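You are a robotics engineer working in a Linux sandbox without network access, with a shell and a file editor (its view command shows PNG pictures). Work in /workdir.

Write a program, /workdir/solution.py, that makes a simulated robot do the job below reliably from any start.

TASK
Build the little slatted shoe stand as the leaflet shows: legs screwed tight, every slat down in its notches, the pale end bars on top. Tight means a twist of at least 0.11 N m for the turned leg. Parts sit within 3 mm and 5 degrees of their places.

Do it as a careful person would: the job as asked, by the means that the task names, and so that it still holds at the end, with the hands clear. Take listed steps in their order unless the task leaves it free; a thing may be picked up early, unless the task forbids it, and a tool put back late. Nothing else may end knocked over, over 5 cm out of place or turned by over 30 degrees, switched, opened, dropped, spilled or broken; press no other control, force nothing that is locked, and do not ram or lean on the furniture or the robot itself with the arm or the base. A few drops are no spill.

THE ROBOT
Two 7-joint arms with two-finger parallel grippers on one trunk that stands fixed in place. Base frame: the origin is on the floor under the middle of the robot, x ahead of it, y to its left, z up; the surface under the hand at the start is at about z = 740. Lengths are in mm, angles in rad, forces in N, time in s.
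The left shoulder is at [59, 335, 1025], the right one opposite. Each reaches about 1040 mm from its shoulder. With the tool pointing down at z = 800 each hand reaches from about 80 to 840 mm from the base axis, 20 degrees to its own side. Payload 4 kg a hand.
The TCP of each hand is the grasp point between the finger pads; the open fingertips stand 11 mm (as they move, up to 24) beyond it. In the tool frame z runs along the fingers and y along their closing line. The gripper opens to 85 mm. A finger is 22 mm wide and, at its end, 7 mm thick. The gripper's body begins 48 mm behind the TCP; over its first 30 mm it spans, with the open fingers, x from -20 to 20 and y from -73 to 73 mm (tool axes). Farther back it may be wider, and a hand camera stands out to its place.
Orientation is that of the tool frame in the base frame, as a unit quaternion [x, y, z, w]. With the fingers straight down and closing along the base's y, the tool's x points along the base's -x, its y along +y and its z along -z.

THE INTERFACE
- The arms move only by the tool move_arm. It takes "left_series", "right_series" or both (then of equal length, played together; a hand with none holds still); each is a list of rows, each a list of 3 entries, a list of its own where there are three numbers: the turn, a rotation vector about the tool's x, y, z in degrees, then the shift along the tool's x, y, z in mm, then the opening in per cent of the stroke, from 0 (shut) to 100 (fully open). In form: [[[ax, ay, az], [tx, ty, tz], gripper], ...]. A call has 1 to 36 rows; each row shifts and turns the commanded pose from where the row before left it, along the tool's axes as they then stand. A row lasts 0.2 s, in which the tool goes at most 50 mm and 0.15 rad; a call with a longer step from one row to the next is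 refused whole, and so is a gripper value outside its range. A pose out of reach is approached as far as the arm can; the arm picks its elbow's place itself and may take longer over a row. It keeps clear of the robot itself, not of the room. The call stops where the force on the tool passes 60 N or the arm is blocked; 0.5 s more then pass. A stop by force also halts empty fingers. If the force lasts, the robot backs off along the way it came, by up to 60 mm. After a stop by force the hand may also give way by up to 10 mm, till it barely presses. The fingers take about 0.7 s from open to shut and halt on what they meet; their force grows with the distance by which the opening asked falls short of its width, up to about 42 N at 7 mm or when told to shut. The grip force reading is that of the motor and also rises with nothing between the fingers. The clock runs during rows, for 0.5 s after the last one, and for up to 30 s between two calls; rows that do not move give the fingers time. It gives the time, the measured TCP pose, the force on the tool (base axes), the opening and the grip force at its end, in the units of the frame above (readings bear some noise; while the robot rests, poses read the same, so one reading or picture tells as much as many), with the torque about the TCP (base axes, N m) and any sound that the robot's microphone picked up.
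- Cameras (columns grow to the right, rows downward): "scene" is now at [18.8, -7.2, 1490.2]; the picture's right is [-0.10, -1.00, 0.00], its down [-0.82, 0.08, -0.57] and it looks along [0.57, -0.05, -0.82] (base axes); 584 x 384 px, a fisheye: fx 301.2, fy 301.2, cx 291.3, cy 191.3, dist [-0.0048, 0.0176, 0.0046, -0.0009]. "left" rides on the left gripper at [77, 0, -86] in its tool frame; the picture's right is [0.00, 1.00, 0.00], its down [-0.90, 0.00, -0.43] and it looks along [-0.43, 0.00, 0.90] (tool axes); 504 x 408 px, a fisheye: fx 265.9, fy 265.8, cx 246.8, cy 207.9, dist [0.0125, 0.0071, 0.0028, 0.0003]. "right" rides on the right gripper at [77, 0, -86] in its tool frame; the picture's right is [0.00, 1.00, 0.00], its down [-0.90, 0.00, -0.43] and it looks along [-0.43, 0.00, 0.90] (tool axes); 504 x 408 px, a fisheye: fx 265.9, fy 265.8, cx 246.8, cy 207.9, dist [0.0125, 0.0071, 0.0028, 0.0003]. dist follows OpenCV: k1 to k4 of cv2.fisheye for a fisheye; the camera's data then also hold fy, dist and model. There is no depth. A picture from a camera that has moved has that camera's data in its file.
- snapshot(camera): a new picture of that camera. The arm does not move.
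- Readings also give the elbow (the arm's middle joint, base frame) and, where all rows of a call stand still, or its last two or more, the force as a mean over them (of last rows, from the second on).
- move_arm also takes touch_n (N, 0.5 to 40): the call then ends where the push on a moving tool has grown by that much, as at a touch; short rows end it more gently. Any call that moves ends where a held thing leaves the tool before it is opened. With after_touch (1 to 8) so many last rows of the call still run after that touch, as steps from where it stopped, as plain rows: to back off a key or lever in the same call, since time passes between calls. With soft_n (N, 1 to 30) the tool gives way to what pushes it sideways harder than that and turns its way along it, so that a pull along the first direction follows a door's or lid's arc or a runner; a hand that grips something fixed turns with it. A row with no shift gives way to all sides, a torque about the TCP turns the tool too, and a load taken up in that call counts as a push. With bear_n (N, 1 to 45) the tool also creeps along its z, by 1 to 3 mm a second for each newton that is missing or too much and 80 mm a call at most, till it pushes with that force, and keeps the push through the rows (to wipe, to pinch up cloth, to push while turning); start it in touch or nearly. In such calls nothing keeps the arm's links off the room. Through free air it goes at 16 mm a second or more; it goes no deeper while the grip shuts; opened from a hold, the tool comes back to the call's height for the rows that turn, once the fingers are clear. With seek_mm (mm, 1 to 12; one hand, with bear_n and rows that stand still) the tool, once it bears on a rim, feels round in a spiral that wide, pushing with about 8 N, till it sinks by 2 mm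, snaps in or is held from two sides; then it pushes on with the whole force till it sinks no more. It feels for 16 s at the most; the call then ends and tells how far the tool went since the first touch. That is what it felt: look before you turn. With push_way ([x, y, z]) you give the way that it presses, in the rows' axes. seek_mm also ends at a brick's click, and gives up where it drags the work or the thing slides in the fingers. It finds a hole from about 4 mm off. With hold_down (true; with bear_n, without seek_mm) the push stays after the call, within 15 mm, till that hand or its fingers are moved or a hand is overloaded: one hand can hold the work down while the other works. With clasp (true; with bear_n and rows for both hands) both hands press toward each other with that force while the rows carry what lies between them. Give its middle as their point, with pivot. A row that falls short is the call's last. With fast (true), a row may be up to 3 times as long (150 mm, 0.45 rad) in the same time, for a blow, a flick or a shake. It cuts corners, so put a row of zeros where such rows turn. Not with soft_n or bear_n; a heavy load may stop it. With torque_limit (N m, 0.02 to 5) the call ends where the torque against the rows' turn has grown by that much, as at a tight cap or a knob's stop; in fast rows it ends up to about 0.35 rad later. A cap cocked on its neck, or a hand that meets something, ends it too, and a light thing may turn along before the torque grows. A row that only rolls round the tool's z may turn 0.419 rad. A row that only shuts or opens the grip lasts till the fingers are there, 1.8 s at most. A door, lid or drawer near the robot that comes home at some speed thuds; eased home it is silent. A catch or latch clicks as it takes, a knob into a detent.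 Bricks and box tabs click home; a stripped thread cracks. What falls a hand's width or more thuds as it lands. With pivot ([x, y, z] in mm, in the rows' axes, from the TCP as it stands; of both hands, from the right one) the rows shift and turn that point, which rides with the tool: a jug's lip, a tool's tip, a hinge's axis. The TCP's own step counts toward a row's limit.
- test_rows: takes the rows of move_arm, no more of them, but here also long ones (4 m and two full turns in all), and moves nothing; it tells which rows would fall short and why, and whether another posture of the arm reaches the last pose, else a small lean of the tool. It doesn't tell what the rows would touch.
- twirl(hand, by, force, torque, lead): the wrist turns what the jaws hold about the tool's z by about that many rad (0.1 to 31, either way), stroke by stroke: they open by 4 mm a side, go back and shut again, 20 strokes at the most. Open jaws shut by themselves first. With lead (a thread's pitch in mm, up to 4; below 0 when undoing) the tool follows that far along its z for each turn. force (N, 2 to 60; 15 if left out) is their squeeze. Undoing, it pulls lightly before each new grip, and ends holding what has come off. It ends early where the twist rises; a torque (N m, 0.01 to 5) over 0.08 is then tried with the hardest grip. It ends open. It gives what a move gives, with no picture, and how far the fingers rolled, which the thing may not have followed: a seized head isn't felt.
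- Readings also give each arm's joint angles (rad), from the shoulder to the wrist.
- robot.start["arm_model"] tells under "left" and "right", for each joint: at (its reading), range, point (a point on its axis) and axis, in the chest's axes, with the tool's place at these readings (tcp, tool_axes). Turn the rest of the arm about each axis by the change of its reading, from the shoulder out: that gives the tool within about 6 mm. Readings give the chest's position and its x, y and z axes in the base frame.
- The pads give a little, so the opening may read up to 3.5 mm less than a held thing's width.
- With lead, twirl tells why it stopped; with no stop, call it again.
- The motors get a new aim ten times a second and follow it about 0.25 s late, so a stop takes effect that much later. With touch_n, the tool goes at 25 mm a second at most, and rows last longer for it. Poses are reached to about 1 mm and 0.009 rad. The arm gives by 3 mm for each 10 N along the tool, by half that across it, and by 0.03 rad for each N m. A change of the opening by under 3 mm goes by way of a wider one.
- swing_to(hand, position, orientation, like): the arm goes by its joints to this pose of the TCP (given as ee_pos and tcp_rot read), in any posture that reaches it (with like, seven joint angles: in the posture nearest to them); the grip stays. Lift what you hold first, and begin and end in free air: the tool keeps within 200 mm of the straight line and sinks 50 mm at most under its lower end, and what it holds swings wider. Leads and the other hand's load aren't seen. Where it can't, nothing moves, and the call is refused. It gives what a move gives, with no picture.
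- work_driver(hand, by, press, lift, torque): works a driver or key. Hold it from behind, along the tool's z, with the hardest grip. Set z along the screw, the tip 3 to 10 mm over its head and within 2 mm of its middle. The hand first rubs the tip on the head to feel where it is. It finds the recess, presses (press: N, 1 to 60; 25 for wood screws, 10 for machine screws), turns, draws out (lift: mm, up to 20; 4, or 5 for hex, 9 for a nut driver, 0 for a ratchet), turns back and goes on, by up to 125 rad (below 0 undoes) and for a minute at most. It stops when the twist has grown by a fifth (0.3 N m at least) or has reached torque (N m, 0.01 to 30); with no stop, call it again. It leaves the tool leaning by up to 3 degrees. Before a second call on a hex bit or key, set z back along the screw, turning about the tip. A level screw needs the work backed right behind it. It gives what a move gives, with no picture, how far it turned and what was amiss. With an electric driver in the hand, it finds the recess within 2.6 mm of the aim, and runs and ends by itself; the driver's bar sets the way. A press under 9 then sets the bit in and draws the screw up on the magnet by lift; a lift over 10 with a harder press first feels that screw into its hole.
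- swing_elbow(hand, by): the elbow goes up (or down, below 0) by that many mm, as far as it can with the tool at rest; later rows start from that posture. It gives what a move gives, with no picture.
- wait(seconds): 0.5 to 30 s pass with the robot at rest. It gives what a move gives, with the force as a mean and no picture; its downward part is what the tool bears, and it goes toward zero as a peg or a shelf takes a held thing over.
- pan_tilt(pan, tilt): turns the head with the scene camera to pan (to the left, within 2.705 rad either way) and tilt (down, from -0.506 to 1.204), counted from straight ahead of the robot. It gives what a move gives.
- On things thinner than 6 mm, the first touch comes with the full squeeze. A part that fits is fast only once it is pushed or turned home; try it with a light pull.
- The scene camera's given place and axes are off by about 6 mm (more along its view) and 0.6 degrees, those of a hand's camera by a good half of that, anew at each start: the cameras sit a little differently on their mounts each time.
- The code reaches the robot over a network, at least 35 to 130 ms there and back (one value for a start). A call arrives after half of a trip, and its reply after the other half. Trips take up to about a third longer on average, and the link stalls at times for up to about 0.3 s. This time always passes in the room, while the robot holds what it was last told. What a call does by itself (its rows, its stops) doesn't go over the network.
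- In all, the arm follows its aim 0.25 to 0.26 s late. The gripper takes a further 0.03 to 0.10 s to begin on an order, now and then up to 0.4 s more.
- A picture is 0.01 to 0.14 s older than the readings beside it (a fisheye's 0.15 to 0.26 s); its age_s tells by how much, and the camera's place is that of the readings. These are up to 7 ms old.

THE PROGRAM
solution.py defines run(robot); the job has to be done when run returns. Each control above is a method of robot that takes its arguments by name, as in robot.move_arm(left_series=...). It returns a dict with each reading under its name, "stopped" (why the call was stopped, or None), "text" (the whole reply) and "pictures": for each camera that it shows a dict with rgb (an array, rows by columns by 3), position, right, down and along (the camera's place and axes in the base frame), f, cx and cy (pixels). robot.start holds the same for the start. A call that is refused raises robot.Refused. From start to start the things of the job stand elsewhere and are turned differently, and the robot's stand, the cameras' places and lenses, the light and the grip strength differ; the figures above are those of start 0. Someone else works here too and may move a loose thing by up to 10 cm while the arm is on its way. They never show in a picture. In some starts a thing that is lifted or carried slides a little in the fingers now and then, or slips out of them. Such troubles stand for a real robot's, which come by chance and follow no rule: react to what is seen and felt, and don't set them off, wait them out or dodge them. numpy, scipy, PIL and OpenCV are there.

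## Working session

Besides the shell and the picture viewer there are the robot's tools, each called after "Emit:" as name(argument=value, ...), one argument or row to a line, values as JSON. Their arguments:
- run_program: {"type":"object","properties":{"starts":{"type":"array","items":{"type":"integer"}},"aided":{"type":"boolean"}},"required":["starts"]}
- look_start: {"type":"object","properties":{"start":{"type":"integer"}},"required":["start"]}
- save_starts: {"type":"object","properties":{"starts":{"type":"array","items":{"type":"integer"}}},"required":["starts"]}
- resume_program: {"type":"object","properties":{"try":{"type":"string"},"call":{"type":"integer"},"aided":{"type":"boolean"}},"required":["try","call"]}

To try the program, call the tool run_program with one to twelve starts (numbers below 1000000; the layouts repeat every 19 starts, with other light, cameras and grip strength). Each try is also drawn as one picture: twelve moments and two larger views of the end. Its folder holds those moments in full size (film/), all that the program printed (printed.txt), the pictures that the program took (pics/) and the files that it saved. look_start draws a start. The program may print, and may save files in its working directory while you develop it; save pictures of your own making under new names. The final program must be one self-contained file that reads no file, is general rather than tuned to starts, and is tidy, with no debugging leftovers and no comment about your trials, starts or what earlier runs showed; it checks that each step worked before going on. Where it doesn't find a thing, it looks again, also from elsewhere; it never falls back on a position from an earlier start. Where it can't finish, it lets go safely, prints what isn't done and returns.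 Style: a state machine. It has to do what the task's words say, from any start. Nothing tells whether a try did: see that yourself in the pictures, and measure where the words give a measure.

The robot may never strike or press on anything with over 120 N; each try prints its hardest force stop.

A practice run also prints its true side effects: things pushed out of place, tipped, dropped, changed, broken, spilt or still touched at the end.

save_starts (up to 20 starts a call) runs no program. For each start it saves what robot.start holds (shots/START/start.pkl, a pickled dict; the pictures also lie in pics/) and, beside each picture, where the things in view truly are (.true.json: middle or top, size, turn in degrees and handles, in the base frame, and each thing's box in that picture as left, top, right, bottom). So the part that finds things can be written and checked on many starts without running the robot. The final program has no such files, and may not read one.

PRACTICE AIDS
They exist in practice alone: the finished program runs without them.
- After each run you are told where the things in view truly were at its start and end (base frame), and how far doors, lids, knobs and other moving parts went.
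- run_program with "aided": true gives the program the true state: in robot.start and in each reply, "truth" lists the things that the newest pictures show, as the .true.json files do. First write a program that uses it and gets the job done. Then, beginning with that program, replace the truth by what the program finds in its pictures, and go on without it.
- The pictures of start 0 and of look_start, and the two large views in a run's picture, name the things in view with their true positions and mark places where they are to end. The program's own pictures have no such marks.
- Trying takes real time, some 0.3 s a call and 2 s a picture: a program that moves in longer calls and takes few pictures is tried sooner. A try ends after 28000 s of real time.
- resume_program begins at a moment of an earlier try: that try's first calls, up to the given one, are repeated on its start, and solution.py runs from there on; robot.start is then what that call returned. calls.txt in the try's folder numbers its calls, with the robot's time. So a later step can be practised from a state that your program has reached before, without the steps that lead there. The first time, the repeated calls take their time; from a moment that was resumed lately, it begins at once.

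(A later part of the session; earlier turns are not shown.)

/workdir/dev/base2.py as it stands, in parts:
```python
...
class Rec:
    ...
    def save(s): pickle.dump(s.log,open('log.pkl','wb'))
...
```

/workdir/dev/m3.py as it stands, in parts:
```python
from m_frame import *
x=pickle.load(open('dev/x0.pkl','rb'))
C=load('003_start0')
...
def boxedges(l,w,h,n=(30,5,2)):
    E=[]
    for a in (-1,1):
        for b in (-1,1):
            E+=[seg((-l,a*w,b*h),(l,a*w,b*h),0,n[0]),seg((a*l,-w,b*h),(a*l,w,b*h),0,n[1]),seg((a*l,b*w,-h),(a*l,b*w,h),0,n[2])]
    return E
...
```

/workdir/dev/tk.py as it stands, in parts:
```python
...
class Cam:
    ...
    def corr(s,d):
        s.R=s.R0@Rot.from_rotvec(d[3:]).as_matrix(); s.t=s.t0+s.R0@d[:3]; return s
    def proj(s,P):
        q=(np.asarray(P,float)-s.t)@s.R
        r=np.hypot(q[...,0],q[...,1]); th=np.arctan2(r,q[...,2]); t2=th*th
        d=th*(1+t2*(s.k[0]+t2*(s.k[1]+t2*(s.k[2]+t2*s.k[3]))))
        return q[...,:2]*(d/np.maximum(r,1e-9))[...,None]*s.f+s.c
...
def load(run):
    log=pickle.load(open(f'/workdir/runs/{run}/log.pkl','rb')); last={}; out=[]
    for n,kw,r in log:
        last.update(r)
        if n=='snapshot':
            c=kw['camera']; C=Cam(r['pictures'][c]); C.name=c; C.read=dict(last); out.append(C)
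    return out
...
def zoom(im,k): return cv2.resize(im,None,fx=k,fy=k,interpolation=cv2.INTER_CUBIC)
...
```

Emit:
run_program(
  starts=[0,5,8,11,14,15],
  aided=true,
)

```text
start 0: the program ran to its end; ended at 69 s after 44 calls; force stops 0; side effects: none; picture: runs/006_start0/film.png
truly, at the start (base frame, mm): notched rail middle [541.0, -368.0, 760.0], turned 0.0 degrees; pale end bar middle [621.0, -242.0, 755.0], turned 0.0 degrees; notched rail middle [546.0, -516.0, 758.0], turned 31.0 degrees; pale end bar middle [703.0, -310.0, 755.0], turned -4.0 degrees; slat middle [438.0, 368.0, 756.0], turned -90.0 degrees; slat middle [446.0, 292.0, 756.0], turned 88.0 degrees; slat middle [478.0, 466.0, 753.0], turned -89.0 degrees; slat middle [455.0, 186.0, 756.0], turned -73.0 degrees; slat middle [438.0, 104.0, 756.0], turned -90.0 degrees; slat middle [438.0, 38.0, 756.0], turned -90.0 degrees; slat middle [438.0, -28.0, 756.0], turned -90.0 degrees; slat middle [438.0, -94.0, 756.0], turned -90.0 degrees; slat middle [438.0, -160.0, 756.0], turned -90.0 degrees; slat middle [438.0, -226.0, 756.0], turned -90.0 degrees; slat middle [438.0, -292.0, 756.0], turned -90.0 degrees; turned leg middle [567.0, 388.0, 828.0], turned -150.0 degrees
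truly, at the end (base frame, mm): notched rail middle [541.0, -368.0, 760.0], turned 0.0 degrees; pale end bar middle [621.0, -242.0, 755.0], turned 0.0 degrees; notched rail middle [546.0, -516.0, 758.0], turned 31.0 degrees; pale end bar middle [703.0, -310.0, 755.0], turned -4.0 degrees; slat middle [438.0, 368.0, 756.0], turned -90.0 degrees; slat middle [446.0, 292.0, 756.0], turned 88.0 degrees; slat middle [478.0, 466.0, 753.0], turned -89.0 degrees; slat middle [455.0, 186.0, 756.0], turned -73.0 degrees; slat middle [438.0, 104.0, 756.0], turned -90.0 degrees; slat middle [438.0, 38.0, 756.0], turned -90.0 degrees; slat middle [438.0, -28.0, 756.0], turned -90.0 degrees; slat middle [438.0, -94.0, 756.0], turned -90.0 degrees; slat middle [438.0, -160.0, 756.0], turned -90.0 degrees; slat middle [438.0, -226.0, 756.0], turned -90.0 degrees; slat middle [438.0, -292.0, 756.0], turned -90.0 degrees; turned leg middle [567.0, 388.0, 828.0], turned -150.0 degrees

start 5: the program ran to its end; ended at 67 s after 44 calls; force stops 0; side effects: none; picture: runs/006_start5/film.png
truly, at the start (base frame, mm): notched rail middle [491.0, -369.0, 760.0], turned 0.0 degrees; pale end bar middle [571.0, -242.0, 755.0], turned 0.0 degrees; notched rail middle [491.0, -434.0, 760.0], turned 0.0 degrees; pale end bar middle [571.0, -304.0, 755.0], turned 0.0 degrees; slat middle [392.0, 461.0, 751.0], turned -90.0 degrees; slat middle [388.0, 302.0, 756.0], turned -90.0 degrees; slat middle [388.0, 236.0, 756.0], turned -90.0 degrees; slat middle [388.0, 170.0, 756.0], turned -90.0 degrees; slat middle [388.0, 104.0, 756.0], turned -90.0 degrees; slat middle [388.0, 38.0, 756.0], turned -90.0 degrees; slat middle [388.0, -28.0, 756.0], turned -90.0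 degrees; slat middle [388.0, -94.0, 756.0], turned -90.0 degrees; slat middle [388.0, -160.0, 756.0], turned -90.0 degrees; slat middle [388.0, -226.0, 756.0], turned -90.0 degrees; slat middle [550.0, -520.0, 747.0], turned 96.0 degrees; turned leg middle [511.0, 268.0, 828.0], turned -19.0 degrees
truly, at the end (base frame, mm): notched rail middle [491.0, -369.0, 760.0], turned 0.0 degrees; pale end bar middle [571.0, -242.0, 755.0], turned 0.0 degrees; notched rail middle [491.0, -434.0, 760.0], turned 0.0 degrees; pale end bar middle [571.0, -304.0, 755.0], turned 0.0 degrees; slat middle [392.0, 461.0, 751.0], turned -90.0 degrees; slat middle [388.0, 302.0, 756.0], turned -90.0 degrees; slat middle [388.0, 236.0, 756.0], turned -90.0 degrees; slat middle [388.0, 170.0, 756.0], turned -90.0 degrees; slat middle [388.0, 104.0, 756.0], turned -90.0 degrees; slat middle [388.0, 38.0, 756.0], turned -90.0 degrees; slat middle [388.0, -28.0, 756.0], turned -90.0 degrees; slat middle [388.0, -94.0, 756.0], turned -90.0 degrees; slat middle [388.0, -160.0, 756.0], turned -90.0 degrees; slat middle [388.0, -226.0, 756.0], turned -90.0 degrees; slat middle [550.0, -520.0, 747.0], turned 96.0 degrees; turned leg middle [511.0, 268.0, 828.0], turned -19.0 degrees

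start 8: the program ran to its end; ended at 71 s after 44 calls; force stops 0; side effects: none; picture: runs/006_start8/film.png
truly, at the start (base frame, mm): notched rail middle [730.0, -426.0, 760.0], turned 2.0 degrees; pale end bar middle [671.0, -292.0, 755.0], turned 0.0 degrees; notched rail middle [550.0, -552.0, 758.0], turned 15.0 degrees; pale end bar middle [671.0, -354.0, 755.0], turned 0.0 degrees; slat middle [692.0, 388.0, 756.0], turned -152.0 degrees; slat middle [448.0, 240.0, 756.0], turned 72.0 degrees; slat middle [597.0, 334.0, 756.0], turned 175.0 degrees; slat middle [493.0, 152.0, 756.0], turned 114.0 degrees; slat middle [488.0, 54.0, 756.0], turned -90.0 degrees; slat middle [455.0, -19.0, 756.0], turned 95.0 degrees; slat middle [488.0, -78.0, 756.0], turned -90.0 degrees; slat middle [488.0, -144.0, 756.0], turned -90.0 degrees; slat middle [488.0, -210.0, 756.0], turned -90.0 degrees; slat middle [488.0, -276.0, 756.0], turned -90.0 degrees; slat middle [488.0, -342.0, 756.0], turned -90.0 degrees; turned leg middle [514.0, 316.0, 828.0], turned 179.0 degrees
truly, at the end (base frame, mm): notched rail middle [730.0, -426.0, 760.0], turned 2.0 degrees; pale end bar middle [671.0, -292.0, 755.0], turned 0.0 degrees; notched rail middle [550.0, -552.0, 758.0], turned 15.0 degrees; pale end bar middle [671.0, -354.0, 755.0], turned 0.0 degrees; slat middle [692.0, 388.0, 756.0], turned -152.0 degrees; slat middle [448.0, 240.0, 756.0], turned 72.0 degrees; slat middle [597.0, 334.0, 756.0], turned 175.0 degrees; slat middle [493.0, 152.0, 756.0], turned 114.0 degrees; slat middle [488.0, 54.0, 756.0], turned -90.0 degrees; slat middle [455.0, -19.0, 756.0], turned 95.0 degrees; slat middle [488.0, -78.0, 756.0], turned -90.0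 degrees; slat middle [488.0, -144.0, 756.0], turned -90.0 degrees; slat middle [488.0, -210.0, 756.0], turned -90.0 degrees; slat middle [488.0, -276.0, 756.0], turned -90.0 degrees; slat middle [488.0, -342.0, 756.0], turned -90.0 degrees; turned leg middle [514.0, 316.0, 828.0], turned 179.0 degrees

start 11: the program ran to its end; ended at 63 s after 44 calls; force stops 0; side effects: none; picture: runs/006_start11/film.png
truly, at the start (base frame, mm): notched rail middle [441.0, -419.0, 760.0], turned 0.0 degrees; pale end bar middle [521.0, -292.0, 755.0], turned 0.0 degrees; notched rail middle [495.0, -564.0, 757.0], turned -164.0 degrees; pale end bar middle [521.0, -354.0, 755.0], turned 0.0 degrees; slat middle [338.0, 318.0, 756.0], turned -90.0 degrees; slat middle [304.0, 408.0, 754.0], turned 112.0 degrees; slat middle [338.0, 186.0, 756.0], turned -90.0 degrees; slat middle [538.0, 208.0, 756.0], turned -6.0 degrees; slat middle [363.0, 88.0, 756.0], turned 175.0 degrees; slat middle [338.0, -12.0, 756.0], turned -90.0 degrees; slat middle [338.0, -78.0, 756.0], turned -90.0 degrees; slat middle [338.0, -144.0, 756.0], turned -90.0 degrees; slat middle [338.0, -210.0, 756.0], turned -90.0 degrees; slat middle [338.0, -276.0, 756.0], turned -90.0 degrees; slat middle [345.0, -352.0, 756.0], turned -103.0 degrees; turned leg middle [630.0, 341.0, 828.0], turned -173.0 degrees
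truly, at the end (base frame, mm): notched rail middle [441.0, -419.0, 760.0], turned 0.0 degrees; pale end bar middle [521.0, -292.0, 755.0], turned 0.0 degrees; notched rail middle [495.0, -564.0, 757.0], turned -164.0 degrees; pale end bar middle [521.0, -354.0, 755.0], turned 0.0 degrees; slat middle [338.0, 318.0, 756.0], turned -90.0 degrees; slat middle [304.0, 408.0, 754.0], turned 112.0 degrees; slat middle [338.0, 186.0, 756.0], turned -90.0 degrees; slat middle [538.0, 208.0, 756.0], turned -6.0 degrees; slat middle [363.0, 88.0, 756.0], turned 175.0 degrees; slat middle [338.0, -12.0, 756.0], turned -90.0 degrees; slat middle [338.0, -78.0, 756.0], turned -90.0 degrees; slat middle [338.0, -144.0, 756.0], turned -90.0 degrees; slat middle [338.0, -210.0, 756.0], turned -90.0 degrees; slat middle [338.0, -276.0, 756.0], turned -90.0 degrees; slat middle [345.0, -352.0, 756.0], turned -103.0 degrees; turned leg middle [630.0, 341.0, 828.0], turned -173.0 degrees

start 14: the program ran to its end; ended at 72 s after 44 calls; force stops 0; side effects: none; picture: runs/006_start14/film.png
truly, at the start (base frame, mm): notched rail middle [567.0, -407.0, 760.0], turned 2.0 degrees; pale end bar middle [571.0, -292.0, 755.0], turned 0.0 degrees; notched rail middle [491.0, -484.0, 760.0], turned 0.0 degrees; pale end bar middle [571.0, -354.0, 755.0], turned 0.0 degrees; slat middle [388.0, 318.0, 756.0], turned -90.0 degrees; slat middle [575.0, 380.0, 756.0], turned -114.0 degrees; slat middle [389.0, 76.0, 756.0], turned -86.0 degrees; slat middle [388.0, 120.0, 756.0], turned -90.0 degrees; slat middle [504.0, 242.0, 756.0], turned -171.0 degrees; slat middle [347.0, -20.0, 756.0], turned -99.0 degrees; slat middle [388.0, -78.0, 756.0], turned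 -90.0 degrees; slat middle [388.0, -144.0, 756.0], turned -90.0 degrees; slat middle [388.0, -210.0, 756.0], turned -90.0 degrees; slat middle [388.0, -276.0, 756.0], turned -90.0 degrees; slat middle [487.0, -525.0, 756.0], turned 90.0 degrees; turned leg middle [442.0, 387.0, 828.0], turned -91.0 degrees
truly, at the end (base frame, mm): notched rail middle [567.0, -407.0, 760.0], turned 2.0 degrees; pale end bar middle [571.0, -292.0, 755.0], turned 0.0 degrees; notched rail middle [491.0, -484.0, 760.0], turned 0.0 degrees; pale end bar middle [571.0, -354.0, 755.0], turned 0.0 degrees; slat middle [388.0, 318.0, 756.0], turned -90.0 degrees; slat middle [575.0, 380.0, 756.0], turned -114.0 degrees; slat middle [389.0, 76.0, 756.0], turned -86.0 degrees; slat middle [388.0, 120.0, 756.0], turned -90.0 degrees; slat middle [504.0, 242.0, 756.0], turned -171.0 degrees; slat middle [347.0, -20.0, 756.0], turned -99.0 degrees; slat middle [388.0, -78.0, 756.0], turned -90.0 degrees; slat middle [388.0, -144.0, 756.0], turned -90.0 degrees; slat middle [388.0, -210.0, 756.0], turned -90.0 degrees; slat middle [388.0, -276.0, 756.0], turned -90.0 degrees; slat middle [487.0, -525.0, 756.0], turned 90.0 degrees; turned leg middle [442.0, 387.0, 828.0], turned -91.0 degrees

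start 15: the program ran to its end; ended at 68 s after 44 calls; force stops 0; side effects: none; picture: runs/006_start15/film.png
truly, at the start (base frame, mm): notched rail middle [441.0, -319.0, 760.0], turned 0.0 degrees; pale end bar middle [521.0, -192.0, 755.0], turned 0.0 degrees; notched rail middle [451.0, -473.0, 757.0], turned -158.0 degrees; pale end bar middle [535.0, -243.0, 755.0], turned 2.0 degrees; slat middle [502.0, 506.0, 755.0], turned -179.0 degrees; slat middle [326.0, 533.0, 747.0], turned -96.0 degrees; slat middle [352.0, 325.0, 756.0], turned -157.0 degrees; slat middle [237.0, 62.0, 752.0], turned 180.0 degrees; slat middle [342.0, 168.0, 756.0], turned 60.0 degrees; slat middle [338.0, 88.0, 756.0], turned -90.0 degrees; slat middle [338.0, 22.0, 756.0], turned -90.0 degrees; slat middle [338.0, -44.0, 756.0], turned -90.0 degrees; slat middle [338.0, -110.0, 756.0], turned -90.0 degrees; slat middle [338.0, -176.0, 756.0], turned -90.0 degrees; slat middle [298.0, -252.0, 756.0], turned -76.0 degrees; turned leg middle [579.0, 443.0, 828.0], turned -79.0 degrees
truly, at the end (base frame, mm): notched rail middle [441.0, -319.0, 760.0], turned 0.0 degrees; pale end bar middle [521.0, -192.0, 755.0], turned 0.0 degrees; notched rail middle [451.0, -473.0, 757.0], turned -158.0 degrees; pale end bar middle [535.0, -243.0, 755.0], turned 2.0 degrees; slat middle [502.0, 506.0, 755.0], turned -179.0 degrees; slat middle [326.0, 533.0, 747.0], turned -96.0 degrees; slat middle [352.0, 325.0, 756.0], turned -157.0 degrees; slat middle [237.0, 62.0, 752.0], turned 180.0 degrees; slat middle [342.0, 168.0, 756.0], turned 60.0 degrees; slat middle [338.0, 88.0, 756.0], turned -90.0 degrees; slat middle [338.0, 22.0, 756.0], turned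 -90.0 degrees; slat middle [338.0, -44.0, 756.0], turned -90.0 degrees; slat middle [338.0, -110.0, 756.0], turned -90.0 degrees; slat middle [338.0, -176.0, 756.0], turned -90.0 degrees; slat middle [298.0, -252.0, 756.0], turned -76.0 degrees; turned leg middle [579.0, 443.0, 828.0], turned -79.0 degrees
```

```bash
cd /workdir; ls runs; cat runs/*/printed.txt | grep '^!' | cut -c1-300; du -sh runs; df -h . | tail -1
```

```text
002_start0
003_start0
004_start0
005_start0
006_start0
006_start11
006_start14
006_start15
006_start5
006_start8
233M	runs
/dev/vda        252G  1.7G   80G   2% /
```

```bash
cd /workdir; cat > dev/g1.py <<'EOF'
from m3 import *
C=load('004_start0'); C3=load('003_start0')
def tip(w): return np.interp(w,[0,14,26,36,45,60,85],[24,24.2,23.9,22.9,21.8,18.9,10.8])
def gb(w):
    t=tip(w);h=w/2;B=[]
    for s in(-1,1):
        B+=[box(-11,11,s*h,s*(h+7.5),t-19,t),box(-11,11,s*h,s*(h+14),t-38,t-19),box(-19,19,s*h,s*(h+30),t-60,t-36),box(-20,20,s*min(h,22),s*73,-80,t-58)]
    return B+[box(-20,20,-30,30,-80,-48),box(-43,43,-73,73,-150,-78),box(20,105,-25,25,-115,-62),box(0,90,-48,48,-200,-135),box(-48,48,-48,48,-350,-150)]
def over(c,h,k,n):
    R=Rot.from_quat(c.read[h+'_tcp_rot']).as_matrix(); t=np.array(c.read[h+'_ee_pos']); im=zoom(c.rgb,k)
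    im=(255*(im/255.)**.6).astype(np.uint8)
    for j,b in enumerate(gb(c.read[h+'_width'])[:n]):
        E=np.vstack(boxedges(*((b[1]-b[0])/2),n=(25,25,25)))[:,:3]+b.mean(0)
        for u in c.proj(E@R.T+t): cv2.circle(im,(int(u[0]*k),int(u[1]*k)),1,[(0,255,0),(255,255,0),(0,255,255),(255,0,255)][j%4],-1)
    return im
a=over(C[0].corr(x[6:12]),'right',2,9)[400:]; b=over(C[10].corr(x[6:12]),'right',2,9)[400:]
s=over(C[17],'left',5,20)[150:982,800:1500]
save('m.png',np.hstack([np.vstack([a,b]),s]))
EOF
cd dev; sed -i 's#dev/x0.pkl#/workdir/dev/x0.pkl#' m3.py; python3 g1.py
```

```text
(no output)
```

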